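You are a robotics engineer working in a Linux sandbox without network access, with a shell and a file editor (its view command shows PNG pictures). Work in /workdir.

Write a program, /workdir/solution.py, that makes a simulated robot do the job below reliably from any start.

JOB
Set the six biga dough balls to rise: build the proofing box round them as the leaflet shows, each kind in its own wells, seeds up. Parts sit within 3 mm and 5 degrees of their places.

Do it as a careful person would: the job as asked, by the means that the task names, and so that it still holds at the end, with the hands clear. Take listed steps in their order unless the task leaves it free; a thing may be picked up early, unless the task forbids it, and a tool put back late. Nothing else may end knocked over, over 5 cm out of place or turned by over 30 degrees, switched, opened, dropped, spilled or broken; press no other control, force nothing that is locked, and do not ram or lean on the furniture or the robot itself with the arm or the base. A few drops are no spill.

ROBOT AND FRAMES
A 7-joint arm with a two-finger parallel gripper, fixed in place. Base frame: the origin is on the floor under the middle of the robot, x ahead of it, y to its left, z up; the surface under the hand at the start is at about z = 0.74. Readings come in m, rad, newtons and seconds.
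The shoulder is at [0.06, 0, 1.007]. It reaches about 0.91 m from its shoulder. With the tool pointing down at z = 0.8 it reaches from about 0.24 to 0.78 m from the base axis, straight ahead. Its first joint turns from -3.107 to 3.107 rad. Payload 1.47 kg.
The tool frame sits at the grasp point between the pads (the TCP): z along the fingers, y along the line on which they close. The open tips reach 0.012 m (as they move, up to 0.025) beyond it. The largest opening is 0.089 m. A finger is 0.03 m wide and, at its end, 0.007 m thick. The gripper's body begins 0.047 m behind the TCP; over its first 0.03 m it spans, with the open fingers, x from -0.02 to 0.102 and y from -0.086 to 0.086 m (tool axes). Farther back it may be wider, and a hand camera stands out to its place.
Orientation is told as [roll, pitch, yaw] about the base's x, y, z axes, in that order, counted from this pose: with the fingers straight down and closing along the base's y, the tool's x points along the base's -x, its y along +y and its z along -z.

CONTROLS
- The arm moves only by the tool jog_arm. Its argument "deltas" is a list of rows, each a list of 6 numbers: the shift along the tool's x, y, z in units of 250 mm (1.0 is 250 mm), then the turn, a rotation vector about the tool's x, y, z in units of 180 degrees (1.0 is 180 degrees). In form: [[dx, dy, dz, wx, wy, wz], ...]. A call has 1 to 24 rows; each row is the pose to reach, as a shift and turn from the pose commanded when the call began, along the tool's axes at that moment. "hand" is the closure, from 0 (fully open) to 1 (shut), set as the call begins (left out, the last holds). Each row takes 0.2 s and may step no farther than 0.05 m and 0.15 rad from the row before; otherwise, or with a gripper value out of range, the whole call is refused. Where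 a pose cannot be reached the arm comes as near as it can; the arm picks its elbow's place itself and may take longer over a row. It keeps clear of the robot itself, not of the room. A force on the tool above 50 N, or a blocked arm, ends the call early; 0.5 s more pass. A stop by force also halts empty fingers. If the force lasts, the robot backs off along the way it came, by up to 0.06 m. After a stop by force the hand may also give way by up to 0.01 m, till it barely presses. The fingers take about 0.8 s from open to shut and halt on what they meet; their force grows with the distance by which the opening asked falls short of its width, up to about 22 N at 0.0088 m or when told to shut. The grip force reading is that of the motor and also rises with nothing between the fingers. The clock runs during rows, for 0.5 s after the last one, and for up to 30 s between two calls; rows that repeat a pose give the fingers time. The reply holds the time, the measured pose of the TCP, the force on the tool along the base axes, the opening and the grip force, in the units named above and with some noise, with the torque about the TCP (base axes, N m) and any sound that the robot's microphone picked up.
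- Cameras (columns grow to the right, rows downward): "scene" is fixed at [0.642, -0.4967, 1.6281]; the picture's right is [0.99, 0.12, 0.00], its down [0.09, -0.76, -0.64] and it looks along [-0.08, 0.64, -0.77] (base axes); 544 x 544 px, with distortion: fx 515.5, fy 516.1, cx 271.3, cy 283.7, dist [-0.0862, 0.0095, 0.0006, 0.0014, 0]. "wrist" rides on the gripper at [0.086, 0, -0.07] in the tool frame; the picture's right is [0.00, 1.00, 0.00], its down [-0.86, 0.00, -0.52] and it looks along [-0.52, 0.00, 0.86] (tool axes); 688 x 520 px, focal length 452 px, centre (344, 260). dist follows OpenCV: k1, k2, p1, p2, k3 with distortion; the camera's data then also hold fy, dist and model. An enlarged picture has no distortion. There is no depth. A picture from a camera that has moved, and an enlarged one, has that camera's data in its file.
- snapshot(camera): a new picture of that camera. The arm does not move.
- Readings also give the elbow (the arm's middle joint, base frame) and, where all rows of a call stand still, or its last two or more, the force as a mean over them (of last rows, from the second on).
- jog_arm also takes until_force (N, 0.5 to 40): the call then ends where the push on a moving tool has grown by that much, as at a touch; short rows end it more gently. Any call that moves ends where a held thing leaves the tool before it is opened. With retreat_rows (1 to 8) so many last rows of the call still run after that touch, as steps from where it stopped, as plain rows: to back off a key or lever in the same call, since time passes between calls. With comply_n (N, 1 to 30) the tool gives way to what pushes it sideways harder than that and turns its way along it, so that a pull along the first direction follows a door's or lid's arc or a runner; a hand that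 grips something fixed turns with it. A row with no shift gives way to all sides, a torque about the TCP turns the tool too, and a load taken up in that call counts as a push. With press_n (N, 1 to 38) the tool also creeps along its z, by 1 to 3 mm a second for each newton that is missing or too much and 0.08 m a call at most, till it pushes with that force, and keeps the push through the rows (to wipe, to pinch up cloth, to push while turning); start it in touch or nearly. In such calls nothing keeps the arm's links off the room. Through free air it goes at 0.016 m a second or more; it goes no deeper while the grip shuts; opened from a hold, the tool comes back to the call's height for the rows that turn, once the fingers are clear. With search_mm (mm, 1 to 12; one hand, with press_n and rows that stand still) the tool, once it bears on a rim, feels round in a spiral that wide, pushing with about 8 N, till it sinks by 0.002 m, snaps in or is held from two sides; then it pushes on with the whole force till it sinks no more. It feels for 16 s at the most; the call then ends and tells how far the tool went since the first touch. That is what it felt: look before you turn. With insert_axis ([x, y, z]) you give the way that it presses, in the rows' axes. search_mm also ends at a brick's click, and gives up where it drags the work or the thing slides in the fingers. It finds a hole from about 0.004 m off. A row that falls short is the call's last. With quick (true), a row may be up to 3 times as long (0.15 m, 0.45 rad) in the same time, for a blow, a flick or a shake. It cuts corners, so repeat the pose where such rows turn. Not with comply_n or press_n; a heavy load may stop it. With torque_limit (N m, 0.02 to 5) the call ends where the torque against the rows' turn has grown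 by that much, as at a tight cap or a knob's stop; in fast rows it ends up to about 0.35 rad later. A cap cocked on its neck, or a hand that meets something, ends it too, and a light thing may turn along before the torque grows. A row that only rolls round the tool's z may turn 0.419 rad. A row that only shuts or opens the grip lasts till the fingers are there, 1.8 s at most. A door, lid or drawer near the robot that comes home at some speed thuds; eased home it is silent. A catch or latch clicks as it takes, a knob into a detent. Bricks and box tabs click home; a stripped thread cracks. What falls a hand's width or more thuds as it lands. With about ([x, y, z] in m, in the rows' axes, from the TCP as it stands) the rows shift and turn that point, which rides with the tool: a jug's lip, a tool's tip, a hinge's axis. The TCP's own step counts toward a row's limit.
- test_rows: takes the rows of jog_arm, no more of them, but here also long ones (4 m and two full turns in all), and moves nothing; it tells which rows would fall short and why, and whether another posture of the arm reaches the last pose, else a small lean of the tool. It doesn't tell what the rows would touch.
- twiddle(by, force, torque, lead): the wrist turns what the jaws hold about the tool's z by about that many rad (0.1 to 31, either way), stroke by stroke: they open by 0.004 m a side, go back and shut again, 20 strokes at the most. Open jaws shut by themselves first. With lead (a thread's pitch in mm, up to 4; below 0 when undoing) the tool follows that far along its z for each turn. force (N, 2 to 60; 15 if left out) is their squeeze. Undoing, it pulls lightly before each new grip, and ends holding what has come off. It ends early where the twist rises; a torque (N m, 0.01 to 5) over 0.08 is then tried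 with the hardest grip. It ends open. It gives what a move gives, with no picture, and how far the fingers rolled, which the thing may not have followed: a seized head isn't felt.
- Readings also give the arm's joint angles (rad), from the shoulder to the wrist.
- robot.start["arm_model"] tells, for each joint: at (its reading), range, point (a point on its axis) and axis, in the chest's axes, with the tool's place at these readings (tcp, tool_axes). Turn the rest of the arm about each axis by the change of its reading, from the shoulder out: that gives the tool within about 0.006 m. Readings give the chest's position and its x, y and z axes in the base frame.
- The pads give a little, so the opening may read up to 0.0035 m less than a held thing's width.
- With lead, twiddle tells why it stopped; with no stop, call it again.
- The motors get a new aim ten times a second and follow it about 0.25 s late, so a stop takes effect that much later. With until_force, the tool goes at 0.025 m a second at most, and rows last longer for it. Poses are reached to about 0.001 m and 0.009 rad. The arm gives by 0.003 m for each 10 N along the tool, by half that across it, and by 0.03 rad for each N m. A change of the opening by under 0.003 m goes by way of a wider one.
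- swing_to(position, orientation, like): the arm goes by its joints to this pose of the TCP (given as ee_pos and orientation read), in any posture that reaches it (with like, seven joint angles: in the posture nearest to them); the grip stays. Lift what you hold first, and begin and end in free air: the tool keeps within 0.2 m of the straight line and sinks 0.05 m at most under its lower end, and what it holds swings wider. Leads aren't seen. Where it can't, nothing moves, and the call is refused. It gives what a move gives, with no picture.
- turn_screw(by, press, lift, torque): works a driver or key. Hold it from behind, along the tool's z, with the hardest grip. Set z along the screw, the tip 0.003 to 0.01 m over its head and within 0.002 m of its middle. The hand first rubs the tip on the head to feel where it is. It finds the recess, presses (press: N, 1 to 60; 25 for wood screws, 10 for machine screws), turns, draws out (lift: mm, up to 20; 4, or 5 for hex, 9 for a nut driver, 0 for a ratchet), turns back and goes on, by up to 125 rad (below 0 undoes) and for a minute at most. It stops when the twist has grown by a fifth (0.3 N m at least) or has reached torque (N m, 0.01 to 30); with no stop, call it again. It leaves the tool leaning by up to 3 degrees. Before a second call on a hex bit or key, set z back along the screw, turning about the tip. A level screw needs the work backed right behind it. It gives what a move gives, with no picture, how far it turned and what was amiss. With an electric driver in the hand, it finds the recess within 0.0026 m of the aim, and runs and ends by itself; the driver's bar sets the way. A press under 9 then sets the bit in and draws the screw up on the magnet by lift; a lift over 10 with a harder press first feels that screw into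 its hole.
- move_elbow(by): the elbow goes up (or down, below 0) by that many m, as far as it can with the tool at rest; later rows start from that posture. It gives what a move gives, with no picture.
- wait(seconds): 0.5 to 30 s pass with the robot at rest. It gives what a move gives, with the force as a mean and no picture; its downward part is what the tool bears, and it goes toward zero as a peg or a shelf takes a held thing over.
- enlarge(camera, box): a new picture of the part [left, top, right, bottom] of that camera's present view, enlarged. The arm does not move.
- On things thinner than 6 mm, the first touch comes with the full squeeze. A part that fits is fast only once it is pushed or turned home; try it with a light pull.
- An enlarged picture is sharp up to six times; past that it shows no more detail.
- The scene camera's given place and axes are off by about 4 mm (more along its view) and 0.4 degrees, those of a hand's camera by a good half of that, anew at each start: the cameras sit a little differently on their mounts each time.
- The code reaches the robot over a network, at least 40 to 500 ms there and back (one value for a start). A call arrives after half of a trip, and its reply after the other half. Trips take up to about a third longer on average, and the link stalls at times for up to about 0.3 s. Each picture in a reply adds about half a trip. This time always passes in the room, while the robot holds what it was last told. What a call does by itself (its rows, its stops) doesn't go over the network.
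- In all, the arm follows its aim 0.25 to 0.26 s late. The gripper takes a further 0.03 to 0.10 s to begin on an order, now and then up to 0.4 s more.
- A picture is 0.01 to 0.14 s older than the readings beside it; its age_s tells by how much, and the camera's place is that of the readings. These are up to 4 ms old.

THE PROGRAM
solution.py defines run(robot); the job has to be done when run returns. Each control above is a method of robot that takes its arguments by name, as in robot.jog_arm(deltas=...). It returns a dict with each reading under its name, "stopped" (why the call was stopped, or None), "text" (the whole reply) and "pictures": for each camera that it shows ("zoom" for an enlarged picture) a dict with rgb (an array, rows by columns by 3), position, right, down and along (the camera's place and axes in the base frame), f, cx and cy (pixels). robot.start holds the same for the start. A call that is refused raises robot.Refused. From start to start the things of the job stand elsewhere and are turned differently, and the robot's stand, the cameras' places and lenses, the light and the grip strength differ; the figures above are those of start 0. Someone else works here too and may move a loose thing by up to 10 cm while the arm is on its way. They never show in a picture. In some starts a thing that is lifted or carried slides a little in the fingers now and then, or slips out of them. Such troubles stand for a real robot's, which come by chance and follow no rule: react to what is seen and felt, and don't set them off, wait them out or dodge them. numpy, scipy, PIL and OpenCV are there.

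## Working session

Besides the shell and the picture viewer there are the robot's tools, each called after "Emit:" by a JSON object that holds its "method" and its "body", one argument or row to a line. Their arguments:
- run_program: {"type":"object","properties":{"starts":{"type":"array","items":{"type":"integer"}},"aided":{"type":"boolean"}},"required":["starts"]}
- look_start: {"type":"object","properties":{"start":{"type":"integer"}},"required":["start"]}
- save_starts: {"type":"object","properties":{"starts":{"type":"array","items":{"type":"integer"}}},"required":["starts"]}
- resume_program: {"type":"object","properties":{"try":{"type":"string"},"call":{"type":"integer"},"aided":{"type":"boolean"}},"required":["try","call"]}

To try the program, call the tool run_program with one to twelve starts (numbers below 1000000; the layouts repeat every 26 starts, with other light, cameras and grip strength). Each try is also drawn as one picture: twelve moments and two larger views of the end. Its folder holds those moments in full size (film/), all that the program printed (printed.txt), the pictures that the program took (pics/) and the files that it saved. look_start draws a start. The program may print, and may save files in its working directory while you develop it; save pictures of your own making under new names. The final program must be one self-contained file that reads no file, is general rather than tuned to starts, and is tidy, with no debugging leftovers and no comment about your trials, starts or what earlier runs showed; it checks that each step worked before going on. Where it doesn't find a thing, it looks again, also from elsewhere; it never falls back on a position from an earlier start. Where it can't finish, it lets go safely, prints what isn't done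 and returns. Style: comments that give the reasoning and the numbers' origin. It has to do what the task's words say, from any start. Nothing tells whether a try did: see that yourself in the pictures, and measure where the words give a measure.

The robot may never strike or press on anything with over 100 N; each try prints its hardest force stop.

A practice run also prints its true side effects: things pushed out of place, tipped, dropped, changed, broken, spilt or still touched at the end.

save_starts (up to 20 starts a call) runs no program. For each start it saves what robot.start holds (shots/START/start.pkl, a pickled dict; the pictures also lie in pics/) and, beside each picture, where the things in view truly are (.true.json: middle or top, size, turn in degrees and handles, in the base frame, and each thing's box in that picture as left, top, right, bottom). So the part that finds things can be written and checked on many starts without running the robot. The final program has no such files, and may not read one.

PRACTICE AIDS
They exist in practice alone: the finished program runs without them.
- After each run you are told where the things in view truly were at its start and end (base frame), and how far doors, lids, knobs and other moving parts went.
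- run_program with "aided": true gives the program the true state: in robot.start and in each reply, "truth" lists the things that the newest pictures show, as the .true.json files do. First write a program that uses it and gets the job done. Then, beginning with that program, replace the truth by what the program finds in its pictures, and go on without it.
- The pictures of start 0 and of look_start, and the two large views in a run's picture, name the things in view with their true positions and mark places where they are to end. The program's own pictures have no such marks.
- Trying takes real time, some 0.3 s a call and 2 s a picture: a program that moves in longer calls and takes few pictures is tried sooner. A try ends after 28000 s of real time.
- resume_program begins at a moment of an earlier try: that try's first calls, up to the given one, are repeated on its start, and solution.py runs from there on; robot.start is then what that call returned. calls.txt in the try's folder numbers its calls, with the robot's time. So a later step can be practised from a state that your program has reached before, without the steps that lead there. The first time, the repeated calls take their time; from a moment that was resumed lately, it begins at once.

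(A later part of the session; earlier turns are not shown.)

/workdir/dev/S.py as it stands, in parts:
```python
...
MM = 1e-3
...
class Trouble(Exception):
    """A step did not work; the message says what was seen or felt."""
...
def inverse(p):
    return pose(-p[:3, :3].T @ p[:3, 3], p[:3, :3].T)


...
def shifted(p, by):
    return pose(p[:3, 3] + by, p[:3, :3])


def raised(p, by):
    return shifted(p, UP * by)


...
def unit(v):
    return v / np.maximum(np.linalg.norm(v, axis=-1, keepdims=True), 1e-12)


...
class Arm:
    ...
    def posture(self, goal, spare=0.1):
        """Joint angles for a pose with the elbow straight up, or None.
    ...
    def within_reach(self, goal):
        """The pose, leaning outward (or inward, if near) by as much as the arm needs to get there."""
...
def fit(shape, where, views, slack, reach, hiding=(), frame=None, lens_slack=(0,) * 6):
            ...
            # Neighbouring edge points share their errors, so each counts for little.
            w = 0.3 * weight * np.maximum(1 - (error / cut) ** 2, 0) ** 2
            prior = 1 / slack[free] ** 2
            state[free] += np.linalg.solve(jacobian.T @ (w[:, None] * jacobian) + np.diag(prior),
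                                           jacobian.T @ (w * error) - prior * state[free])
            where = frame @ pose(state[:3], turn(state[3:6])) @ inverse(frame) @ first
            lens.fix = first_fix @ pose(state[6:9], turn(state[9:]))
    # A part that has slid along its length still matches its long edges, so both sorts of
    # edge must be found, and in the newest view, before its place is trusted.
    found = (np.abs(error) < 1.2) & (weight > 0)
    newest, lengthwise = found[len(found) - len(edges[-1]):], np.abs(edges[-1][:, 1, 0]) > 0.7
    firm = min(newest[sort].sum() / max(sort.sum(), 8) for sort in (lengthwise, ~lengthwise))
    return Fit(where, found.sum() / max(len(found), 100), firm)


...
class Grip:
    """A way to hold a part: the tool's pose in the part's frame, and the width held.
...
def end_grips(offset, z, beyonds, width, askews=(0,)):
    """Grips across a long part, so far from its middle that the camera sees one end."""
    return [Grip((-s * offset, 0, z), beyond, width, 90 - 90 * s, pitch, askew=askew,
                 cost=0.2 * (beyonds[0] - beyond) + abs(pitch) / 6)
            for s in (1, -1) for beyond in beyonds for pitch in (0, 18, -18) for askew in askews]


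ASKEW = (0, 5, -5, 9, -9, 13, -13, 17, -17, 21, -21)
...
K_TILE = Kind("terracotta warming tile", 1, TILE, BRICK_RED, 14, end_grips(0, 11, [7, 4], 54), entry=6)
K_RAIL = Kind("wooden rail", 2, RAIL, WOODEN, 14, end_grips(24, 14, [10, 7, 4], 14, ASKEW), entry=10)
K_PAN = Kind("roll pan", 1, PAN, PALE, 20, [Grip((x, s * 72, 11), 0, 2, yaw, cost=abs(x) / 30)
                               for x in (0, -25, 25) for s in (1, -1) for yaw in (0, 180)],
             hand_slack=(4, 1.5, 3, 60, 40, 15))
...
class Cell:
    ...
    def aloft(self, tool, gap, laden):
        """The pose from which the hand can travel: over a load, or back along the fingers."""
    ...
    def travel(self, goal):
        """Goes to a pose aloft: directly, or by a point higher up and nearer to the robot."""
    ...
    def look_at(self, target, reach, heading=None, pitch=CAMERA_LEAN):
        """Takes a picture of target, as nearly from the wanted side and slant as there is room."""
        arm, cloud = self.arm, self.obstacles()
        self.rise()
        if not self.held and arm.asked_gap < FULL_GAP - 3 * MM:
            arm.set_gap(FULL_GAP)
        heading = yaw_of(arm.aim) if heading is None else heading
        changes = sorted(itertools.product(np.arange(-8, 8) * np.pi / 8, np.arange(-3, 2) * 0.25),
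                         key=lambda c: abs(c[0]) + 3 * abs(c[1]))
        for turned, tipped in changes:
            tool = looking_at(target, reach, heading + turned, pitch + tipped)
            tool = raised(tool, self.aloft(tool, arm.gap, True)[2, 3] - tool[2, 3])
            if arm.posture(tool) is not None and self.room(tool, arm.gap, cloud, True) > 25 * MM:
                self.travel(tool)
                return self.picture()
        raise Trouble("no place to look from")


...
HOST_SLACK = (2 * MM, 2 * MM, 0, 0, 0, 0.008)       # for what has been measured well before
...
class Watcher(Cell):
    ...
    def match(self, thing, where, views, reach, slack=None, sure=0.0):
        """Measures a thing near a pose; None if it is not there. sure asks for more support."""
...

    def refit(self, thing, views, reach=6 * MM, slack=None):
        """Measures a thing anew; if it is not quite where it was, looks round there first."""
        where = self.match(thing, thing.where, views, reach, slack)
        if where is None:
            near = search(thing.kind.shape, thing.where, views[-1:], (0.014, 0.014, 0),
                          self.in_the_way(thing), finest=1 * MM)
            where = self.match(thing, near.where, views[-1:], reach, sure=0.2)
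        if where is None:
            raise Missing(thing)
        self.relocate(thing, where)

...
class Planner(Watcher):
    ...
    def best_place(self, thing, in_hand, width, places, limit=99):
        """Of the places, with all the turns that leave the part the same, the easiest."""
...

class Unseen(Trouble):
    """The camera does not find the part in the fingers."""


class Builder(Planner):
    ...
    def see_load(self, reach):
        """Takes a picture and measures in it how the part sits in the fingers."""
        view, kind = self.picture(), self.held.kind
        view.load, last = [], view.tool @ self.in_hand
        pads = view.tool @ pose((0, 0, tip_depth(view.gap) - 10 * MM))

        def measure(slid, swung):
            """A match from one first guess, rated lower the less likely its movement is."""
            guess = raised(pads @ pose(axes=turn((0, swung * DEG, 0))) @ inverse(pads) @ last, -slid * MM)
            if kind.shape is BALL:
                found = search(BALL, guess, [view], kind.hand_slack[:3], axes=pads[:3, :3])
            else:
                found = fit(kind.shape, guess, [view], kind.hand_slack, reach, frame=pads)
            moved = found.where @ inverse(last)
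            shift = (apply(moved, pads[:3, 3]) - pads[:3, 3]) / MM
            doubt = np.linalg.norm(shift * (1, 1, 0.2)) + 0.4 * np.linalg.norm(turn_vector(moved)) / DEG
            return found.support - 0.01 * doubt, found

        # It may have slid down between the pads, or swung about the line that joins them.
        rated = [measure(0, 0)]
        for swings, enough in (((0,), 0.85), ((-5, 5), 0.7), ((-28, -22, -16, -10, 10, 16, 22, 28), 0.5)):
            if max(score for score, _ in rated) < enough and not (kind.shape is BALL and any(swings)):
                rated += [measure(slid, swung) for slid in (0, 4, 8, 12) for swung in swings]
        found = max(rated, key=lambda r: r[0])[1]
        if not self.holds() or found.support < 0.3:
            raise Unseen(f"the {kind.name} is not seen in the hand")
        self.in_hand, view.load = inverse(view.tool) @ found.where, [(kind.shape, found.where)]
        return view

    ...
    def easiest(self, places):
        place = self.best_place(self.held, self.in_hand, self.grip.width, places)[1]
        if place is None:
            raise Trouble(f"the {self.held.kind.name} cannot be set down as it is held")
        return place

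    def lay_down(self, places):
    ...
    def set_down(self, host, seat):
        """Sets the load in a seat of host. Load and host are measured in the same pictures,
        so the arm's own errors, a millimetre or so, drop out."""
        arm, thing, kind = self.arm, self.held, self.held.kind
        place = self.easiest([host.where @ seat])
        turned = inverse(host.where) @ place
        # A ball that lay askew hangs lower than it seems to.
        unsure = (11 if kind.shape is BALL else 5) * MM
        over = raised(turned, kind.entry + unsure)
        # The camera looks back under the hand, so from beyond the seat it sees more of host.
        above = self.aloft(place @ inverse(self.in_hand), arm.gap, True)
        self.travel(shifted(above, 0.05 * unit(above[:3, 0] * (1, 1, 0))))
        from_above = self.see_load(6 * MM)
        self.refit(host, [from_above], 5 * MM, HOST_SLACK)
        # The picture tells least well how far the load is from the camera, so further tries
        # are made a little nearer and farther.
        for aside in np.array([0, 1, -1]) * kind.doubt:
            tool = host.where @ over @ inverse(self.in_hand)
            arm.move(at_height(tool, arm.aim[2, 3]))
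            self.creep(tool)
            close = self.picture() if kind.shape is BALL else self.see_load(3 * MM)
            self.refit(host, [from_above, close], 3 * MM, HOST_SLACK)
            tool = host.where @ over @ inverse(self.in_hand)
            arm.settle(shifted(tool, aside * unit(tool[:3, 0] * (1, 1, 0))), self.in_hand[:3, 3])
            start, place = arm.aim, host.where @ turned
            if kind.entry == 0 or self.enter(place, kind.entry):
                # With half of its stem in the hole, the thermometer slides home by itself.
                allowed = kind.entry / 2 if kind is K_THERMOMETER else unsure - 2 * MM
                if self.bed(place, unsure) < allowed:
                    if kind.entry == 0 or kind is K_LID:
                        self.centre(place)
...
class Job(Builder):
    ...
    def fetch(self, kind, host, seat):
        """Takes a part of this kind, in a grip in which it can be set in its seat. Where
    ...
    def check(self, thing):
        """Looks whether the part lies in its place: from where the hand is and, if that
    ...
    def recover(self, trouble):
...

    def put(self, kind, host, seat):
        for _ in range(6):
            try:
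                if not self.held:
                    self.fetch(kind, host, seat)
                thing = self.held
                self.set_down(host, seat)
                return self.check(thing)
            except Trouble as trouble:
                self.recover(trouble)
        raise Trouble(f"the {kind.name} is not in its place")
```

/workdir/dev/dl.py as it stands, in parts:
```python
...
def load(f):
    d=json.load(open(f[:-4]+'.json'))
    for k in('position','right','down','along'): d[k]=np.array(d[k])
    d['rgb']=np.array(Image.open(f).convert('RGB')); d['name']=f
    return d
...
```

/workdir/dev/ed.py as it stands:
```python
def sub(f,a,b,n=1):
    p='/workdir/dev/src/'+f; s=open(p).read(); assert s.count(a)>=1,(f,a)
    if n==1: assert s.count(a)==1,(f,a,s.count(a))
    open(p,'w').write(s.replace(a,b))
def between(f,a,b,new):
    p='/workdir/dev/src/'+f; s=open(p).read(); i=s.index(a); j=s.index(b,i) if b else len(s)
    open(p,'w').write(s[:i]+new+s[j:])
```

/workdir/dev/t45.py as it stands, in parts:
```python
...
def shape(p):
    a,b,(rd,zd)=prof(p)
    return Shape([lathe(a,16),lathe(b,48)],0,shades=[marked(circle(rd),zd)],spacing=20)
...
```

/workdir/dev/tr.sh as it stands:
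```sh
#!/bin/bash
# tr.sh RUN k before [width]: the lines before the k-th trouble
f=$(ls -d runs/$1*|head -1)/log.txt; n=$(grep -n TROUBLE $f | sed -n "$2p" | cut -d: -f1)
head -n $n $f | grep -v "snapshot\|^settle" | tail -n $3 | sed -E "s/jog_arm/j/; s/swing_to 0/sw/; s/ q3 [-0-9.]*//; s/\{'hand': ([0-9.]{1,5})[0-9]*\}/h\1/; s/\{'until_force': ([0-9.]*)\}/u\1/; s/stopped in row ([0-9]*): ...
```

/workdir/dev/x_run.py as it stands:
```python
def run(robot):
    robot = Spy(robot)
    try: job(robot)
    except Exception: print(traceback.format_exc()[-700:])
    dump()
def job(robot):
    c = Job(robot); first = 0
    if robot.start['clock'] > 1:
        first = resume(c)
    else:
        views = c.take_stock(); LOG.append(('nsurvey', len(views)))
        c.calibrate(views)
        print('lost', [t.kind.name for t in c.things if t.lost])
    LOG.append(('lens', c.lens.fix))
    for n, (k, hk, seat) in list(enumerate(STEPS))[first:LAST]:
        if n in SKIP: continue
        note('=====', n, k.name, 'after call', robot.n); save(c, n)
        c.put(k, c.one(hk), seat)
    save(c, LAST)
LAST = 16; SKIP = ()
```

View /workdir/v/a.png

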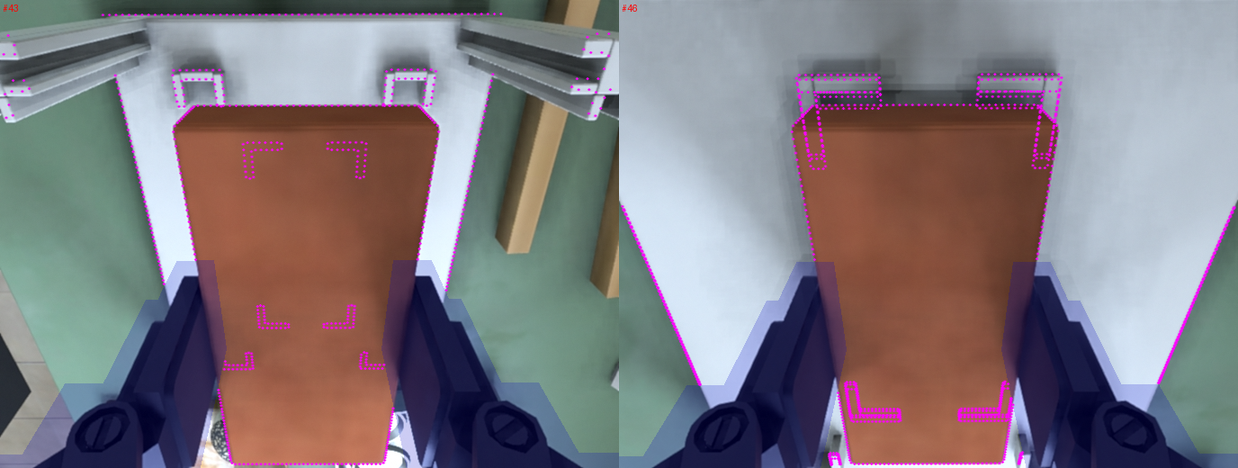

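```bash
cd /workdir/dev && python3 - <<'E'
from ed import *
sub('src/50_vision.py','''    # edge must be found, and in the newest view, before its place is trusted.
''','''    # edge must be found, and in the newest view, unless that hides them.
''')
sub('src/50_vision.py','min(newest[sort].sum() / max(sort.sum(), 8) for','min((newest[sort].sum() + 2) / (sort.sum() + 2) for')
sub('src/60_kinds.py','end_grips(24, 14, [10, 7, 4], 14, ASKEW)','end_grips(24, 14, [4, 2], 14, ASKEW)')
sub('src/60_kinds.py','Grip((x, s * 72, 11), 0, 2','Grip((x, s * 72, 9), 0, 2')
sub('src/75_watch.py','''    def refit(self, thing, views, reach=6 * MM, slack=None):
        """Measures a thing anew; if it is not quite where it was, looks round there first."""
        where = self.match(thing, thing.where, views, reach, slack)''','''    def refit(self, thing, views, reach=6 * MM, slack=None, sure=0.0):
        """Measures a thing anew; if it is not quite where it was, looks round there first."""
        where = self.match(thing, thing.where, views, reach, slack, sure)''')
sub('src/80_skills.py','''        place = self.best_place(self.held, self.in_hand, self.grip.width, places)[1]
        if place is None:
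            raise Trouble(f"the {self.held.kind.name} cannot be set down as it is held")
        return place
''','''        """The place for the load. If it sits deeper in the hand than was planned, the fingers
        may touch before it does, and it then drops the last millimetres."""
        for drop in (0, 2 * MM, 4 * MM):
            place = self.best_place(self.held, self.in_hand, self.grip.width,
                                    [raised(p, drop) for p in places])[1]
            if place is not None:
                return raised(place, -drop)
        raise BadGrip(f"the {self.held.kind.name} cannot be set down as it is held")
''')
sub('src/80_skills.py','''class Unseen(Trouble):
    """The camera does not find the part in the fingers."""
''','''class BadGrip(Trouble):
    """The part has to be put down and taken anew."""
''')
sub('src/80_skills.py','raise Unseen(','raise BadGrip(')
sub('src/80_skills.py','''        # The camera looks back under the hand, so from beyond the seat it sees more of host.
        above = self.aloft(place @ inverse(self.in_hand), arm.gap, True)
        self.travel(shifted(above, 0.05 * unit(above[:3, 0] * (1, 1, 0))))
''','''        # The camera looks back under the hand, so from beyond the seat it sees more of host.
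        # A load that hangs to one side is moved farther that way.
        above = self.aloft(place @ inverse(self.in_hand), arm.gap, True)
        aside = 0.05 * unit(above[:3, 0] * (1, 1, 0)) + self.in_hand[1, 3] * above[:3, 1] * (kind is K_PAN)
        self.travel(arm.within_reach(shifted(above, aside)))
''')
sub('src/80_skills.py','''            self.refit(host, [from_above, close], 3 * MM, HOST_SLACK)
''','''            # From so near, little of host is left to see.
            self.refit(host, [from_above, close], 3 * MM, HOST_SLACK, sure=-0.15)
''')
sub('src/70_cell.py','''        changes = sorted(itertools.product(np.arange(-8, 8) * np.pi / 8, np.arange(-3, 2) * 0.25),
''','''        tips = np.arange(-3, 2) * 0.25
        if self.held and self.held.kind.shape.radius > 0.06:
            pitch, tips = 0, (0, 0.12, -0.12)       # a large part would twist out of a tilted hand
        changes = sorted(itertools.product(np.arange(-8, 8) * np.pi / 8, tips),
''')
between('src/90_job.py','    def put(self, kind, host, seat):','        raise Trouble(f"the {kind.name} is not in its place")','''    def put(self, kind, host, seat):
        trouble = None
        for _ in range(8):
            try:
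                if trouble:
                    self.recover(trouble)
                if not self.held:
                    self.fetch(kind, host, seat)
                thing = self.held
                self.set_down(host, seat)
                return self.check(thing)
            except Trouble as caught:
                trouble = caught
''')
E
cat ed.py; tail -25 src/90_job.py; python3 -c "
import sys; sys.path.insert(0,'.')
" ; cd ..; python3 dev/build.py dev/x_debug.py dev/x_run.py; python3 -c "
import sys; sys.path.insert(0,'dev')
import S
print([(k.name, round(k.shape.radius,3)) for k in S.KINDS])"
```

```text
def sub(f,a,b,n=1):
    p='/workdir/dev/src/'+f; s=open(p).read(); assert s.count(a)>=1,(f,a)
    if n==1: assert s.count(a)==1,(f,a,s.count(a))
    open(p,'w').write(s.replace(a,b))
def between(f,a,b,new):
    p='/workdir/dev/src/'+f; s=open(p).read(); i=s.index(a); j=s.index(b,i) if b else len(s)
    open(p,'w').write(s[:i]+new+s[j:])

    def recover(self, trouble):
        print(f"Trying again: {trouble}.")
        note("TROUBLE", trouble)
        if self.held and not self.holds():
            thing, self.held = self.held, None
            thing.where, thing.lost = at_height(self.arm.tool @ self.in_hand, TABLE), True
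        if self.lacking():
            self.look_round(self.lacking()[0].where[:3, 3])
        elif isinstance(trouble, Bump):
            self.take_stock()

    def put(self, kind, host, seat):
        for _ in range(6):
            try:
                if not self.held:
                    self.fetch(kind, host, seat)
                thing = self.held
                self.set_down(host, seat)
                return self.check(thing)
            except Trouble as trouble:
                self.recover(trouble)
        raise Trouble(f"the {kind.name} is not in its place")


[('proofing box base', np.float64(0.165)), ('roll pan', np.float64(0.127)), ('proofing box lid', np.float64(0.156)), ('terracotta warming tile', np.float64(0.066)), ('leaflet', np.float64(0.266)), ('long side pane', np.float64(0.119)), ('short side pane', np.float64(0.093)), ('pane stand', np.float64(0.097)), ('wooden rail', np.float64(0.097)), ('poppy seed dough ball', np.float64(0.04)), ('flax seed dough ball', np.float64(0.04)), ('floured dough ball', np.float64(0.04)), ('floured board', np.float64(0.143)), ('thermometer block', np.float64(0.047)), ('dial thermometer', np.float64(0.047))]Traceback (most recent call last):
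  File "<stdin>", line 2, in <module>
  File "/workdir/dev/ed.py", line 2, in sub
    p='/workdir/dev/src/'+f; s=open(p).read(); assert s.count(a)>=1,(f,a)
                               ~~~~^^^
FileNotFoundError: [Errno 2] No such file or directory: '/workdir/dev/src/src/50_vision.py'
```

```bash
cd /workdir/dev && python3 - <<'E'
from ed import *
sub('50_vision.py','''    # edge must be found, and in the newest view, before its place is trusted.
''','''    # edge must be found, and in the newest view, unless that hides them.
''')
sub('50_vision.py','min(newest[sort].sum() / max(sort.sum(), 8) for','min((newest[sort].sum() + 2) / (sort.sum() + 2) for')
sub('60_kinds.py','end_grips(24, 14, [10, 7, 4], 14, ASKEW)','end_grips(24, 14, [4, 2], 14, ASKEW)')
sub('60_kinds.py','Grip((x, s * 72, 11), 0, 2','Grip((x, s * 72, 9), 0, 2')
sub('75_watch.py','''    def refit(self, thing, views, reach=6 * MM, slack=None):
        """Measures a thing anew; if it is not quite where it was, looks round there first."""
        where = self.match(thing, thing.where, views, reach, slack)''','''    def refit(self, thing, views, reach=6 * MM, slack=None, sure=0.0):
        """Measures a thing anew; if it is not quite where it was, looks round there first."""
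        where = self.match(thing, thing.where, views, reach, slack, sure)''')
sub('80_skills.py','''        place = self.best_place(self.held, self.in_hand, self.grip.width, places)[1]
        if place is None:
            raise Trouble(f"the {self.held.kind.name} cannot be set down as it is held")
        return place
''','''        """The place for the load. If it sits deeper in the hand than was planned, the fingers
        may touch before it does, and it then drops the last millimetres."""
        for drop in (0, 2 * MM, 4 * MM):
            place = self.best_place(self.held, self.in_hand, self.grip.width,
                                    [raised(p, drop) for p in places])[1]
            if place is not None:
                return raised(place, -drop)
        raise BadGrip(f"the {self.held.kind.name} cannot be set down as it is held")
''')
sub('80_skills.py','''class Unseen(Trouble):
    """The camera does not find the part in the fingers."""
''','''class BadGrip(Trouble):
    """The part has to be put down and taken anew."""
''')
sub('80_skills.py','raise Unseen(','raise BadGrip(')
sub('80_skills.py','''        # The camera looks back under the hand, so from beyond the seat it sees more of host.
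        above = self.aloft(place @ inverse(self.in_hand), arm.gap, True)
        self.travel(shifted(above, 0.05 * unit(above[:3, 0] * (1, 1, 0))))
''','''        # The camera looks back under the hand, so from beyond the seat it sees more of host.
        # The pan hangs to one side and hides that side, so it is moved farther that way.
        above = self.aloft(place @ inverse(self.in_hand), arm.gap, True)
        beyond = above[:3, :3] @ (0.05, self.in_hand[1, 3] * (kind is K_PAN), 0) * (1, 1, 0)
        self.travel(next((p for p in (shifted(above, beyond), shifted(above, beyond / 2))
                          if arm.posture(p) is not None), above))
''')
sub('80_skills.py','''            self.refit(host, [from_above, close], 3 * MM, HOST_SLACK)
''','''            # From so near, little of host is left to see.
            self.refit(host, [from_above, close], 3 * MM, HOST_SLACK, sure=-0.15)
''')
sub('70_cell.py','''        changes = sorted(itertools.product(np.arange(-8, 8) * np.pi / 8, np.arange(-3, 2) * 0.25),
''','''        tips = np.arange(-3, 2) * 0.25
        if self.held and self.held.kind.shape.radius > 0.06:
            pitch, tips = 0, (0, 0.12, -0.12)       # a large part would twist out of a tilted hand
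        changes = sorted(itertools.product(np.arange(-8, 8) * np.pi / 8, tips),
''')
between('90_job.py','    def put(self, kind, host, seat):','        raise Trouble(f"the {kind.name} is not in its place")','''    def put(self, kind, host, seat):
        trouble = None
        for _ in range(8):
            try:
                if trouble:
                    self.recover(trouble)
                if not self.held:
                    self.fetch(kind, host, seat)
                thing = self.held
                self.set_down(host, seat)
                return self.check(thing)
            except Trouble as caught:
                trouble = caught
''')
E
cd ..; python3 dev/build.py dev/x_debug.py dev/x_run.py; python3 -c "import solution"
```

```text
(no output)
```

Emit:
{"method": "run_program", "body": {
  "starts": [52,53,54,56,58,60]
}}

```text
start 52: the program ran to its end; ended at 703 s after 347 calls; force stops 0; side effects: biga ball1 is still touched; picture: runs/025_start52/film.png
truly, at the start (base frame, m): proofing box base middle [0.426, 0.299, 0.799], turned -45.0 degrees; terracotta warming tile middle [0.277, 0.217, 0.748], turned 157.0 degrees; roll pan middle [0.682, 0.154, 0.752], turned -42.0 degrees; wooden rail middle [0.472, 0.438, 0.75], turned 139.0 degrees; wooden rail middle [0.58, 0.394, 0.75], turned -44.0 degrees; floured dough ball middle [0.426, 0.054, 0.77], turned -169.0 degrees; floured dough ball middle [0.636, -0.137, 0.758], turned 97.0 degrees; poppy seed dough ball middle [0.824, 0.194, 0.758], turned 147.0 degrees; poppy seed dough ball middle [0.535, 0.11, 0.77], turned -45.0 degrees; flax seed dough ball middle [0.561, -0.038, 0.77], turned -15.0 degrees; flax seed dough ball middle [0.725, 0.286,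 0.758], turned 23.0 degrees; short side pane middle [0.245, 0.573, 0.797], turned -50.0 degrees; short side pane middle [0.276, 0.599, 0.797], turned -50.0 degrees; long side pane middle [0.307, 0.624, 0.797], turned -50.0 degrees; long side pane middle [0.338, 0.65, 0.797], turned -50.0 degrees; proofing box lid middle [0.164, 0.449, 0.759], turned -44.0 degrees
truly, at the end (base frame, m): proofing box base middle [0.426, 0.299, 0.799], turned -45.0 degrees; roll pan middle [0.427, 0.3, 0.792], turned -45.0 degrees; floured dough ball middle [0.407, 0.277, 0.808], turned 177.0 degrees; floured dough ball middle [0.451, 0.323, 0.802], turned 142.0 degrees; poppy seed dough ball middle [0.824, 0.194, 0.758], turned 147.0 degrees; poppy seed dough ball middle [0.535, 0.11, 0.77], turned -45.0 degrees; flax seed dough ball middle [0.561, -0.038, 0.77], turned -15.0 degrees; flax seed dough ball middle [0.725, 0.286, 0.758], turned 23.0 degrees; short side pane middle [0.276, 0.599, 0.797], turned -50.0 degrees; long side pane middle [0.307, 0.624, 0.797], turned -50.0 degrees; long side pane middle [0.338, 0.65, 0.797], turned -50.0 degrees; proofing box lid middle [0.164, 0.449, 0.759], turned -44.0 degrees; dial thermometer middle [0.905, 0.125, 0.753], turned -95.0 degrees; floured board middle [0.563, 0.025, 0.746], turned -45.0 degrees; leaflet middle [0.72, 0.504, 0.873], turned -45.0 degrees; thermometer block middle [0.787, 0.045, 0.772], turned -45.0 degrees
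lost []
Trying again: the terracotta warming tile is not where it was.
Trying again: a move ended early (stopped in row 5: the held thing left the tool; the commanded pose is now the measured one).
Trying again: the hand touched something on its way.
Trying again: the floured dough ball does not go in.
Trying again: the floured dough ball does not go in.
Trying again: the floured dough ball does not go in.
Trying again: the floured dough ball does not go in.
Trying again: the floured dough ball does not go in.
Traceback (most recent call last):
  File "solution.py", line 1867, in run
    try: job(robot)
         ~~~^^^^^^^
  File "solution.py", line 1882, in job
    c.put(k, c.one(hk), seat)
    ~~~~~^^^^^^^^^^^^^^^^^^^^
  File "solution.py", line 1793, in put
    raise Trouble(f"the {kind.name} is not in its place")
<run_path>.Trouble: the floured dough ball is not in its place

start 53: the program ran to its end; ended at 1451 s after 592 calls; force stops 0; side effects: none; picture: runs/025_start53/film.png
truly, at the start (base frame, m): proofing box base middle [0.474, -0.043, 0.799], turned -91.0 degrees; terracotta warming tile middle [0.324, 0.026, 0.748], turned -92.0 degrees; roll pan middle [0.645, -0.338, 0.752], turned -174.0 degrees; wooden rail middle [0.598, -0.04, 0.75], turned -90.0 degrees; wooden rail middle [0.647, -0.065, 0.75], turned -102.0 degrees; floured dough ball middle [0.298, -0.199, 0.764], turned -179.0 degrees; floured dough ball middle [0.469, -0.519, 0.758], turned 63.0 degrees; poppy seed dough ball middle [0.35, -0.381, 0.77], turned 108.0 degrees; poppy seed dough ball middle [0.369, -0.522, 0.758], turned 32.0 degrees; flax seed dough ball middle [0.433, -0.378, 0.77], turned -47.0 degrees; flax seed dough ball middle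 [0.291, -0.49, 0.758], turned -76.0 degrees; short side pane middle [0.529, 0.248, 0.797], turned -97.0 degrees; short side pane middle [0.569, 0.244, 0.797], turned -97.0 degrees; long side pane middle [0.608, 0.239, 0.797], turned -97.0 degrees; long side pane middle [0.648, 0.234, 0.797], turned -97.0 degrees; proofing box lid middle [0.39, 0.344, 0.759], turned 91.0 degrees
truly, at the end (base frame, m): proofing box base middle [0.474, -0.043, 0.799], turned -91.0 degrees; roll pan middle [0.474, -0.042, 0.792], turned -91.0 degrees; floured dough ball middle [0.509, -0.044, 0.802], turned -22.0 degrees; floured dough ball middle [0.441, -0.045, 0.802], turned -132.0 degrees; poppy seed dough ball middle [0.473, -0.007, 0.809], turned -45.0 degrees; poppy seed dough ball middle [0.442, 0.025, 0.802], turned -14.0 degrees; flax seed dough ball middle [0.433, -0.378, 0.77], turned -47.0 degrees; flax seed dough ball middle [0.291, -0.49, 0.758], turned -76.0 degrees; short side pane middle [0.529, 0.248, 0.797], turned -97.0 degrees; short side pane middle [0.569, 0.244, 0.797], turned -97.0 degrees; long side pane middle [0.608, 0.239, 0.797], turned -97.0 degrees; long side pane middle [0.648, 0.234, 0.797], turned -97.0 degrees; proofing box lid middle [0.39, 0.344, 0.759], turned 91.0 degrees; dial thermometer middle [0.616, -0.504, 0.753], turned -11.0 degrees; slotted pane stand middle [0.587, 0.241, 0.755], turned -97.0 degrees
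lost []
Trying again: the floured dough ball does not go in.
Trying again: the floured dough ball does not go in.
Trying again: the floured dough ball lies 11.2 mm off.
Trying again: the floured dough ball lies 4.8 mm off.
Trying again: the poppy seed dough ball is not where it was.
Trying again: the hand touched something on its way.
Trying again: the hand touched something on its way.
Trying again: the hand touched something on its way.
Trying again: a swing ended early (the held thing left the tool; the commanded pose is now the measured one).
Trying again: there is no way to take the poppy seed dough ball.
Trying again: there is no way to take the poppy seed dough ball.
Traceback (most recent call last):
  File "solution.py", line 1867, in run
    try: job(robot)
         ~~~^^^^^^^
  File "solution.py", line 1882, in job
    c.put(k, c.one(hk), seat)
    ~~~~~^^^^^^^^^^^^^^^^^^^^
  File "solution.py", line 1793, in put
    raise Trouble(f"the {kind.name} is not in its place")
<run_path>.Trouble: the poppy seed dough ball is not in its place

start 54: the program ran to its end; ended at 1440 s after 602 calls; force stops 0; side effects: biga ball5 is still touched; picture: runs/025_start54/film.png
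truly, at the start (base frame, m): proofing box base middle [0.463, 0.11, 0.799], turned -90.0 degrees; terracotta warming tile middle [0.315, 0.09, 0.748], turned -97.0 degrees; roll pan middle [0.566, -0.147, 0.752], turned -80.0 degrees; wooden rail middle [0.591, 0.198, 0.75], turned 92.0 degrees; wooden rail middle [0.652, 0.161, 0.75], turned -79.0 degrees; floured dough ball middle [0.419, -0.136, 0.77], turned -12.0 degrees; floured dough ball middle [0.608, -0.389, 0.758], turned -81.0 degrees; poppy seed dough ball middle [0.302, -0.189, 0.77], turned 85.0 degrees; poppy seed dough ball middle [0.409, -0.068, 0.77], turned -93.0 degrees; flax seed dough ball middle [0.451, -0.329, 0.758], turned -130.0 degrees; flax seed dough ball middle [0.423, -0.228, 0.77], turned -155.0 degrees; short side pane middle [0.513, 0.417, 0.797], turned -88.0 degrees; short side pane middle [0.553, 0.418, 0.797], turned -88.0 degrees; long side pane middle [0.593, 0.42, 0.797], turned -88.0 degrees; long side pane middle [0.633, 0.421, 0.797], turned -88.0 degrees; proofing box lid middle [0.377, 0.403, 0.759], turned -89.0 degrees
truly, at the end (base frame, m): proofing box base middle [0.463, 0.11, 0.799], turned -90.0 degrees; roll pan middle [0.464, 0.111, 0.792], turned -90.0 degrees; floured dough ball middle [0.431, 0.11, 0.802], turned -58.0 degrees; floured dough ball middle [0.496, 0.109, 0.802], turned -111.0 degrees; poppy seed dough ball middle [0.497, 0.044, 0.802], turned -6.0 degrees; poppy seed dough ball middle [0.496, 0.048, 0.889], turned -46.0 degrees; flax seed dough ball middle [0.451, -0.329, 0.758], turned -130.0 degrees; flax seed dough ball middle [0.423, -0.228, 0.77], turned -155.0 degrees; short side pane middle [0.513, 0.417, 0.797], turned -88.0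 degrees; short side pane middle [0.553, 0.418, 0.797], turned -88.0 degrees; long side pane middle [0.593, 0.42, 0.797], turned -88.0 degrees; long side pane middle [0.633, 0.421, 0.797], turned -88.0 degrees; proofing box lid middle [0.377, 0.403, 0.759], turned -89.0 degrees; dial thermometer middle [0.359, -0.356, 0.753], turned -74.0 degrees; floured board middle [0.366, -0.18, 0.746], turned -90.0 degrees; leaflet middle [0.801, 0.175, 0.873], turned -87.0 degrees
lost []
Trying again: the floured dough ball lies 3.9 mm off.
Trying again: the floured dough ball lies 3.6 mm off.
Trying again: the floured dough ball lies 6.4 mm off.
Trying again: the poppy seed dough ball lies 3.8 mm off.
Trying again: the poppy seed dough ball lies 4.3 mm off.
Trying again: the poppy seed dough ball is not where it was.
Trying again: the hand touched something on its way.
Trying again: the hand touched something on its way.
Trying again: the hand touched something on its way.
Trying again: the hand touched something on its way.
Traceback (most recent call last):
  File "solution.py", line 1867, in run
    try: job(robot)
         ~~~^^^^^^^
  File "solution.py", line 1882, in job
    c.put(k, c.one(hk), seat)
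    ~~~~~^^^^^^^^^^^^^^^^^^^^
  File "solution.py", line 1793, in put
    raise Trouble(f"the {kind.name} is not in its place")
<run_path>.Trouble: the poppy seed dough ball is not in its place

start 56: the program ran to its end; ended at 1397 s after 507 calls; force stops 0; side effects: biga ball5 is still touched; picture: runs/025_start56/film.png
truly, at the start (base frame, m): proofing box base middle [0.468, 0.332, 0.799], turned -50.0 degrees; terracotta warming tile middle [0.282, 0.287, 0.748], turned 128.0 degrees; roll pan middle [0.708, 0.204, 0.752], turned -41.0 degrees; wooden rail middle [0.593, 0.409, 0.75], turned -46.0 degrees; wooden rail middle [0.588, 0.483, 0.75], turned -48.0 degrees; floured dough ball middle [0.355, 0.182, 0.758], turned 119.0 degrees; floured dough ball middle [0.428, 0.141, 0.758], turned -161.0 degrees; poppy seed dough ball middle [0.749, -0.081, 0.758], turned 175.0 degrees; poppy seed dough ball middle [0.661, 0.056, 0.77], turned -48.0 degrees; flax seed dough ball middle [0.562, 0.042, 0.77], turned 163.0 degrees; flax seed dough ball middle [0.753, 0.34, 0.758], turned 28.0 degrees; short side pane middle [0.269, 0.635, 0.797], turned -62.0 degrees; short side pane middle [0.305, 0.654, 0.797], turned -62.0 degrees; long side pane middle [0.34, 0.672, 0.797], turned -62.0 degrees; long side pane middle [0.375, 0.691, 0.797], turned -62.0 degrees; proofing box lid middle [0.176, 0.505, 0.759], turned -40.0 degrees
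truly, at the end (base frame, m): proofing box base middle [0.468, 0.332, 0.799], turned -50.0 degrees; roll pan middle [0.468, 0.332, 0.792], turned -50.0 degrees; floured dough ball middle [0.444, 0.31, 0.802], turned 84.0 degrees; floured dough ball middle [0.494, 0.353, 0.802], turned 163.0 degrees; poppy seed dough ball middle [0.536, 0.306, 0.802], turned -24.0 degrees; poppy seed dough ball middle [0.534, 0.303, 0.888], turned 144.0 degrees; flax seed dough ball middle [0.562, 0.042, 0.77], turned 163.0 degrees; flax seed dough ball middle [0.753, 0.34, 0.758], turned 28.0 degrees; short side pane middle [0.269, 0.635, 0.797], turned -62.0 degrees; short side pane middle [0.305, 0.654, 0.797], turned -62.0 degrees; proofing box lid middle [0.176, 0.505, 0.759], turned -40.0 degrees; dial thermometer middle [0.84, -0.004, 0.753], turned 64.0 degrees; floured board middle [0.596, 0.056, 0.746], turned -51.0 degrees; leaflet middle [0.699, 0.6, 0.873], turned -46.0 degrees; thermometer block middle [0.822, 0.08, 0.772], turned -45.0 degrees; slotted pane stand middle [0.321, 0.663, 0.755], turned -62.0 degrees
lost ['pane stand']
Trying again: the floured dough ball lies 3.3 mm off.
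Trying again: the floured dough ball lies 6.7 mm off.
Trying again: the poppy seed dough ball is not where it was.
Trying again: the hand touched something on its way.
Trying again: the hand touched something on its way.
Trying again: the hand touched something on its way.
Trying again: the hand touched something on its way.
Trying again: the hand touched something on its way.
Trying again: the hand touched something on its way.
Traceback (most recent call last):
  File "solution.py", line 1867, in run
    try: job(robot)
         ~~~^^^^^^^
  File "solution.py", line 1882, in job
    c.put(k, c.one(hk), seat)
    ~~~~~^^^^^^^^^^^^^^^^^^^^
  File "solution.py", line 1793, in put
    raise Trouble(f"the {kind.name} is not in its place")
<run_path>.Trouble: the poppy seed dough ball is not in its place

start 58: the program ran to its end; ended at 1346 s after 531 calls; force stops 0; side effects: none; picture: runs/025_start58/film.png
truly, at the start (base frame, m): proofing box base middle [0.495, 0.262, 0.799], turned -53.0 degrees; terracotta warming tile middle [0.45, 0.074, 0.748], turned -51.0 degrees; roll pan middle [0.722, 0.123, 0.752], turned -41.0 degrees; wooden rail middle [0.655, 0.364, 0.75], turned -44.0 degrees; wooden rail middle [0.594, 0.371, 0.75], turned -45.0 degrees; floured dough ball middle [0.513, -0.019, 0.77], turned 56.0 degrees; floured dough ball middle [0.793, -0.094, 0.758], turned -47.0 degrees; poppy seed dough ball middle [0.63, -0.112, 0.77], turned 26.0 degrees; poppy seed dough ball middle [0.576, 0.064, 0.77], turned -128.0 degrees; flax seed dough ball middle [0.728, -0.188, 0.758], turned 0.0 degrees; flax seed dough ball middle [0.662, -0.017, 0.77], turned -45.0 degrees; short side pane middle [0.352, 0.495, 0.797],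 turned -29.0 degrees; short side pane middle [0.371, 0.53, 0.797], turned -29.0 degrees; long side pane middle [0.39, 0.565, 0.797], turned -29.0 degrees; long side pane middle [0.41, 0.6, 0.797], turned -29.0 degrees; proofing box lid middle [0.201, 0.394, 0.759], turned -49.0 degrees
truly, at the end (base frame, m): proofing box base middle [0.495, 0.262, 0.799], turned -53.0 degrees; roll pan middle [0.495, 0.263, 0.792], turned -53.0 degrees; floured dough ball middle [0.467, 0.24, 0.802], turned 96.0 degrees; floured dough ball middle [0.524, 0.283, 0.802], turned -11.0 degrees; poppy seed dough ball middle [0.561, 0.23, 0.802], turned 6.0 degrees; poppy seed dough ball middle [0.564, 0.088, 0.758], turned 42.0 degrees; flax seed dough ball middle [0.728, -0.188, 0.758], turned 0.0 degrees; flax seed dough ball middle [0.662, -0.017, 0.77], turned -45.0 degrees; long side pane middle [0.39, 0.565, 0.797], turned -29.0 degrees; long side pane middle [0.41, 0.6, 0.797], turned -29.0 degrees; proofing box lid middle [0.201, 0.394, 0.759], turned -49.0 degrees; dial thermometer middle [0.93, 0.058, 0.753], turned -25.0 degrees; floured board middle [0.634, -0.046, 0.746], turned -45.0 degrees
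lost []
Trying again: the floured dough ball lies 3.8 mm off.
Trying again: the floured dough ball lies 3.4 mm off.
Trying again: the floured dough ball lies 5.7 mm off.
Trying again: the poppy seed dough ball is not where it was.
Trying again: a move ended early (stopped in row 5: the held thing left the tool; the commanded pose is now the measured one).
Trying again: there is no way to take the poppy seed dough ball.
Trying again: there is no way to take the poppy seed dough ball.
Trying again: there is no way to take the poppy seed dough ball.
Trying again: there is no way to take the poppy seed dough ball.
Trying again: there is no way to take the poppy seed dough ball.
Traceback (most recent call last):
  File "solution.py", line 1867, in run
    try: job(robot)
         ~~~^^^^^^^
  File "solution.py", line 1882, in job
    c.put(k, c.one(hk), seat)
    ~~~~~^^^^^^^^^^^^^^^^^^^^
  File "solution.py", line 1793, in put
    raise Trouble(f"the {kind.name} is not in its place")
<run_path>.Trouble: the poppy seed dough ball is not in its place

start 60: the program ran to its end; ended at 1457 s after 580 calls; force stops 0; side effects: biga ball0 is still touched; picture: runs/025_start60/film.png
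truly, at the start (base frame, m): proofing box base middle [0.462, 0.264, 0.799], turned -45.0 degrees; terracotta warming tile middle [0.34, 0.181, 0.748], turned -53.0 degrees; roll pan middle [0.723, 0.177, 0.752], turned -43.0 degrees; wooden rail middle [0.546, 0.367, 0.75], turned -42.0 degrees; wooden rail middle [0.58, 0.437, 0.75], turned -59.0 degrees; floured dough ball middle [0.453, 0.079, 0.758], turned -45.0 degrees; floured dough ball middle [0.529, 0.054, 0.77], turned -124.0 degrees; poppy seed dough ball middle [0.583, -0.124, 0.763], turned 62.0 degrees; poppy seed dough ball middle [0.678, -0.176, 0.758], turned 47.0 degrees; flax seed dough ball middle [0.766, -0.125, 0.758], turned 89.0 degrees; flax seed dough ball middle [0.474, -0.022, 0.763], turned 144.0 degrees; short side pane middle [0.321, 0.557, 0.797], turned -44.0 degrees; short side pane middle [0.348, 0.586, 0.797], turned -44.0 degrees; long side pane middle [0.376, 0.615, 0.797], turned -44.0 degrees; long side pane middle [0.404, 0.643, 0.797], turned -44.0 degrees; proofing box lid middle [0.165, 0.453, 0.759], turned -47.0 degrees
truly, at the end (base frame, m): proofing box base middle [0.462, 0.264, 0.799], turned -45.0 degrees; roll pan middle [0.462, 0.264, 0.792], turned -45.0 degrees; floured dough ball middle [0.44, 0.239, 0.802], turned -90.0 degrees; floured dough ball middle [0.486, 0.286, 0.802], turned -124.0 degrees; poppy seed dough ball middle [0.688, 0.016, 1.155], turned 34.0 degrees; poppy seed dough ball middle [0.529, 0.243, 0.802], turned 137.0 degrees; flax seed dough ball middle [0.766, -0.125, 0.758], turned 89.0 degrees; flax seed dough ball middle [0.474, -0.022, 0.763], turned 144.0 degrees; short side pane middle [0.321, 0.557, 0.797], turned -44.0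 degrees; short side pane middle [0.348, 0.586, 0.797], turned -44.0 degrees; long side pane middle [0.376, 0.615, 0.797], turned -44.0 degrees; long side pane middle [0.404, 0.643, 0.797], turned -44.0 degrees; proofing box lid middle [0.165, 0.453, 0.759], turned -47.0 degrees; dial thermometer middle [0.863, 0.054, 0.753], turned -178.0 degrees; thermometer block middle [0.822, 0.009, 0.772], turned -45.0 degrees; floured board middle [0.605, -0.013, 0.746], turned -42.0 degrees
lost []
Trying again: the floured dough ball lies 4.0 mm off.
Trying again: the floured dough ball lies 3.7 mm off.
Trying again: the floured dough ball lies 3.7 mm off.
Trying again: the floured dough ball lies 4.1 mm off.
Trying again: the floured dough ball lies 3.8 mm off.
Trying again: the floured dough ball lies 4.3 mm off.
Trying again: the poppy seed dough ball lies 24.4 mm off.
Trying again: the poppy seed dough ball is not where it was.
Trying again: the poppy seed dough ball cannot be set down as it is held.
Trying again: the poppy seed dough ball cannot be set down as it is held.
Trying again: the poppy seed dough ball cannot be set down as it is held.
Trying again: the poppy seed dough ball cannot be set down as it is held.
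Trying again: the poppy seed dough ball cannot be set down as it is held.
Traceback (most recent call last):
  File "solution.py", line 1867, in run
    try: job(robot)
         ~~~^^^^^^^
  File "solution.py", line 1882, in job
    c.put(k, c.one(hk), seat)
    ~~~~~^^^^^^^^^^^^^^^^^^^^
  File "solution.py", line 1793, in put
    raise Trouble(f"the {kind.name} is not in its place")
<run_path>.Trouble: the poppy seed dough ball is not in its place
```

```bash
cd /workdir; dev/tr.sh 025_start54 1 34 140; echo; dev/tr.sh 025_start52 4 24 140
```

```text
#152 313.9 j 7 [608.9,-388.2,910.3] F [0.2,-0.4,-1.3] [0.01,-0.01,-0.01] gap 46.8/10N 
 search BALL [153.] d [-0.5,-0.,-0.5] sup 0.74 0.74 at [608.1,-388.4,872.8]
 search BALL [153.] d [-0.5,-0.,-0.5] sup 0.74 0.74 at [608.1,-388.4,872.8]
 search BALL [153.] d [-0.48,-0.,3.5] sup 0.74 0.74 at [608.12,-388.4,872.8]
 search BALL [153.] d [0.03,0.5,7.] sup 0.74 0.74 at [608.63,-387.9,872.3]
 search BALL [153.] d [5.99,0.51,-1.03] sup 0.52 0.52 at [614.59,-387.89,860.27]
#154 321.3 j 20 [537.9,-161.4,911.1] F [-0.5,0.1,0.] [-0.04,0.,-0.01] gap 46.8/11N 
#155 326.1 j 20 [465.1,71.,910.9] F [-0.5,0.,-1.] [-0.03,0.01,-0.03] gap 46.8/10N 
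#156 327.9 j 6 [448.8,123.7,910.8] F [-0.7,0.1,-1.1] [0.01,0.02,0.] gap 46.8/10N 
 search BALL [157.] d [-1.66,1.49,1.51] sup 0.67 0.67 at [446.35,125.12,874.81]
 search BALL [157.] d [-1.66,1.49,1.51] sup 0.67 0.67 at [446.35,125.12,874.81]
 search BALL [157.] d [-1.64,1.49,5.51] sup 0.67 0.67 at [446.36,125.12,874.81]
 search BALL [157.] d [3.05,1.75,-3.51] sup 0.54 0.59 at [451.06,125.39,861.79]
 search BALL [157.] d [3.89,1.01,-2.52] sup 0.55 0.58 at [451.9,124.64,858.78]
 fit PAN [157.] d [0.17,0.13,0.] [0.,0.,-1.4] sup 0.88 0.81 at [463.34,110.6,780.22] -90.30
#158 330.1 j 3 [498.2,108.5,912.1] F [0.,-0.8,-0.6] [0.02,0.,-0.02] gap 46.8/11N 
#159 334.1 j 7 u4 [498.9,108.4,831.5] F [0.2,0.1,-0.6] [0.01,0.01,0.01] gap 46.8/10N 
 fit PAN [157.,160.] d [0.1,0.07,0.] [0.,0.,-0.11] sup 0.72 0.47 at [463.41,110.5,780.22] -90.31
#161 337.3 j 16 u3 [498.6,109.1,822.8] F [0.1,-0.2,0.1] [-0.01,-0.01,0.] gap 46.8/11N TOUCH10
left 3.6
centre [0.23,-0.27,-0.]
#162 338.4 j 1 h0.414 [498.5,109.1,822.8] F [0.5,0.,-0.2] [-0.02,-0.02,0.02] gap 52.3/0N 
#163 340.1 j 5 [498.8,108.3,863.] F [-0.4,0.3,-0.7] [-0.01,0.01,0.01] gap 52.3/0N 
#164 341.3 j 3 [498.6,109.,895.7] F [-0.8,0.,-0.2] [-0.01,0.,-0.01] gap 52.3/0N 
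 fit PAN [165.] d [-0.15,-0.15,0.] [-0.,-0.,-0.72] sup 0.82 0.74 at [463.27,110.65,780.22] -90.35
 search BALL [165.] d [4.,-1.5,0.] sup 0.70 0.70 at [500.27,108.95,783.21]
check [1.48,4.01,0.] 0 9.809e-06
#166 343.1 j 1 h0.0 [498.6,109.1,895.5] F [0.1,-0.6,-0.1] [0.01,-0.02,-0.02] gap 88.6/0N 
#167 348.6 sw [510.6,90.2,979.3] F [0.1,-0.2,0.2] [-0.02,0.02,0.01] gap 88.6/0N 
#169 353.1 sw [499.7,135.1,979.7] F [-0.8,0.,0.4] [0.01,0.,0.01] gap 88.6/0N 
 fit PAN [168.,170.] d [-0.19,0.2,0.] [-0.,-0.,2.34] sup 0.91 0.95 at [463.46,110.83,780.22] -90.21
 search BALL [168.,170.] d [2.62,-1.5,2.25] sup 0.66 0.61 at [499.24,109.09,785.46]
check [1.61,2.78,2.25] 0 3.966e-05
TROUBLE the floured dough ball lies 3.9 mm off

#219 528.6 j 6 u4 [406.8,275.4,829.5] F [-0.2,-0.1,0.5] [-0.02,0.02,-0.01] gap 46.8/15N TOUCH6
 fit PAN [217.,220.] d [-0.01,0.11,0.] [-0.,-0.,-1.4] sup 0.73 0.50 at [428.34,299.32,779.93] -44.84
#221 530.5 j 2 [407.2,275.6,829.2] F [-0.5,0.4,4.] [0.,0.03,-0.02] gap 46.8/15N 
#222 531.6 j 2 [407.4,275.9,828.8] F [0.3,-0.9,4.7] [-0.02,-0.02,0.] gap 46.8/15N 
#223 532.8 j 2 [406.7,276.1,828.7] F [2.4,-1.4,6.2] [-0.04,-0.05,-0.02] gap 46.8/14N 
#224 534.3 j 16 u3 [406.3,275.9,828.4] F [0.9,0.1,0.7] [0.02,-0.05,0.02] gap 46.3/15N TOUCH4
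left 12.07
#225 535.4 j 2 [405.6,276.1,828.1] F [0.3,-0.8,7.] [-0.07,-0.02,0.03] gap 46.3/15N 
#226 536.6 j 2 [407.,276.2,827.6] F [-0.7,0.1,5.4] [-0.03,0.08,0.] gap 46.3/14N 
#227 537.8 j 2 u4 [406.6,275.7,827.7] F [0.3,0.4,2.7] [0.,-0.01,0.] gap 46.3/14N 
 fit PAN [217.,228.] d [-0.04,-0.03,0.] [0.,-0.,0.37] sup 0.68 0.33 at [428.29,299.32,779.93] -44.82
#229 539.6 j 2 [406.3,275.8,827.8] F [1.1,-0.1,3.9] [-0.04,-0.02,0.02] gap 46.3/14N 
#230 540.8 j 2 [405.4,275.4,827.5] F [1.2,0.6,2.7] [-0.01,0.03,0.] gap 46.3/15N 
#231 542.4 j 15 u3 [405.2,275.4,827.4] F [0.8,-0.6,0.4] [0.01,-0.02,0.02] gap 46.3/14N TOUCH4
left 11.08
#232 543.5 j 2 [405.2,275.3,827.5] F [0.,-1.2,0.6] [-0.03,0.01,-0.01] gap 46.3/14N 
#233 544.6 j 2 [406.2,275.3,827.5] F [0.4,0.,-0.4] [0.02,0.01,-0.01] gap 46.3/15N 
#234 545.8 j 2 u4 [406.1,275.4,827.6] F [-0.6,0.7,-0.7] [-0.02,0.,-0.02] gap 46.3/14N 
 fit PAN [217.,235.] d [0.09,-0.06,0.] [-0.,0.,-0.34] sup 0.67 0.28 at [428.32,299.22,779.93] -44.84
#236 547.7 j 2 [407.,275.2,827.8] F [-0.2,-0.3,0.6] [0.01,-0.01,0.02] gap 46.3/14N 
#237 549.0 j 15 u3 [407.2,275.2,827.6] F [-1.2,0.2,0.1] [-0.02,-0.02,-0.01] gap 46.3/14N TOUCH3
left 11.28
#238 550.1 j 2 [407.2,275.3,827.6] F [1.,-0.5,0.1] [0.,0.,-0.01] gap 46.3/14N 
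TROUBLE the floured dough ball does not go in
```

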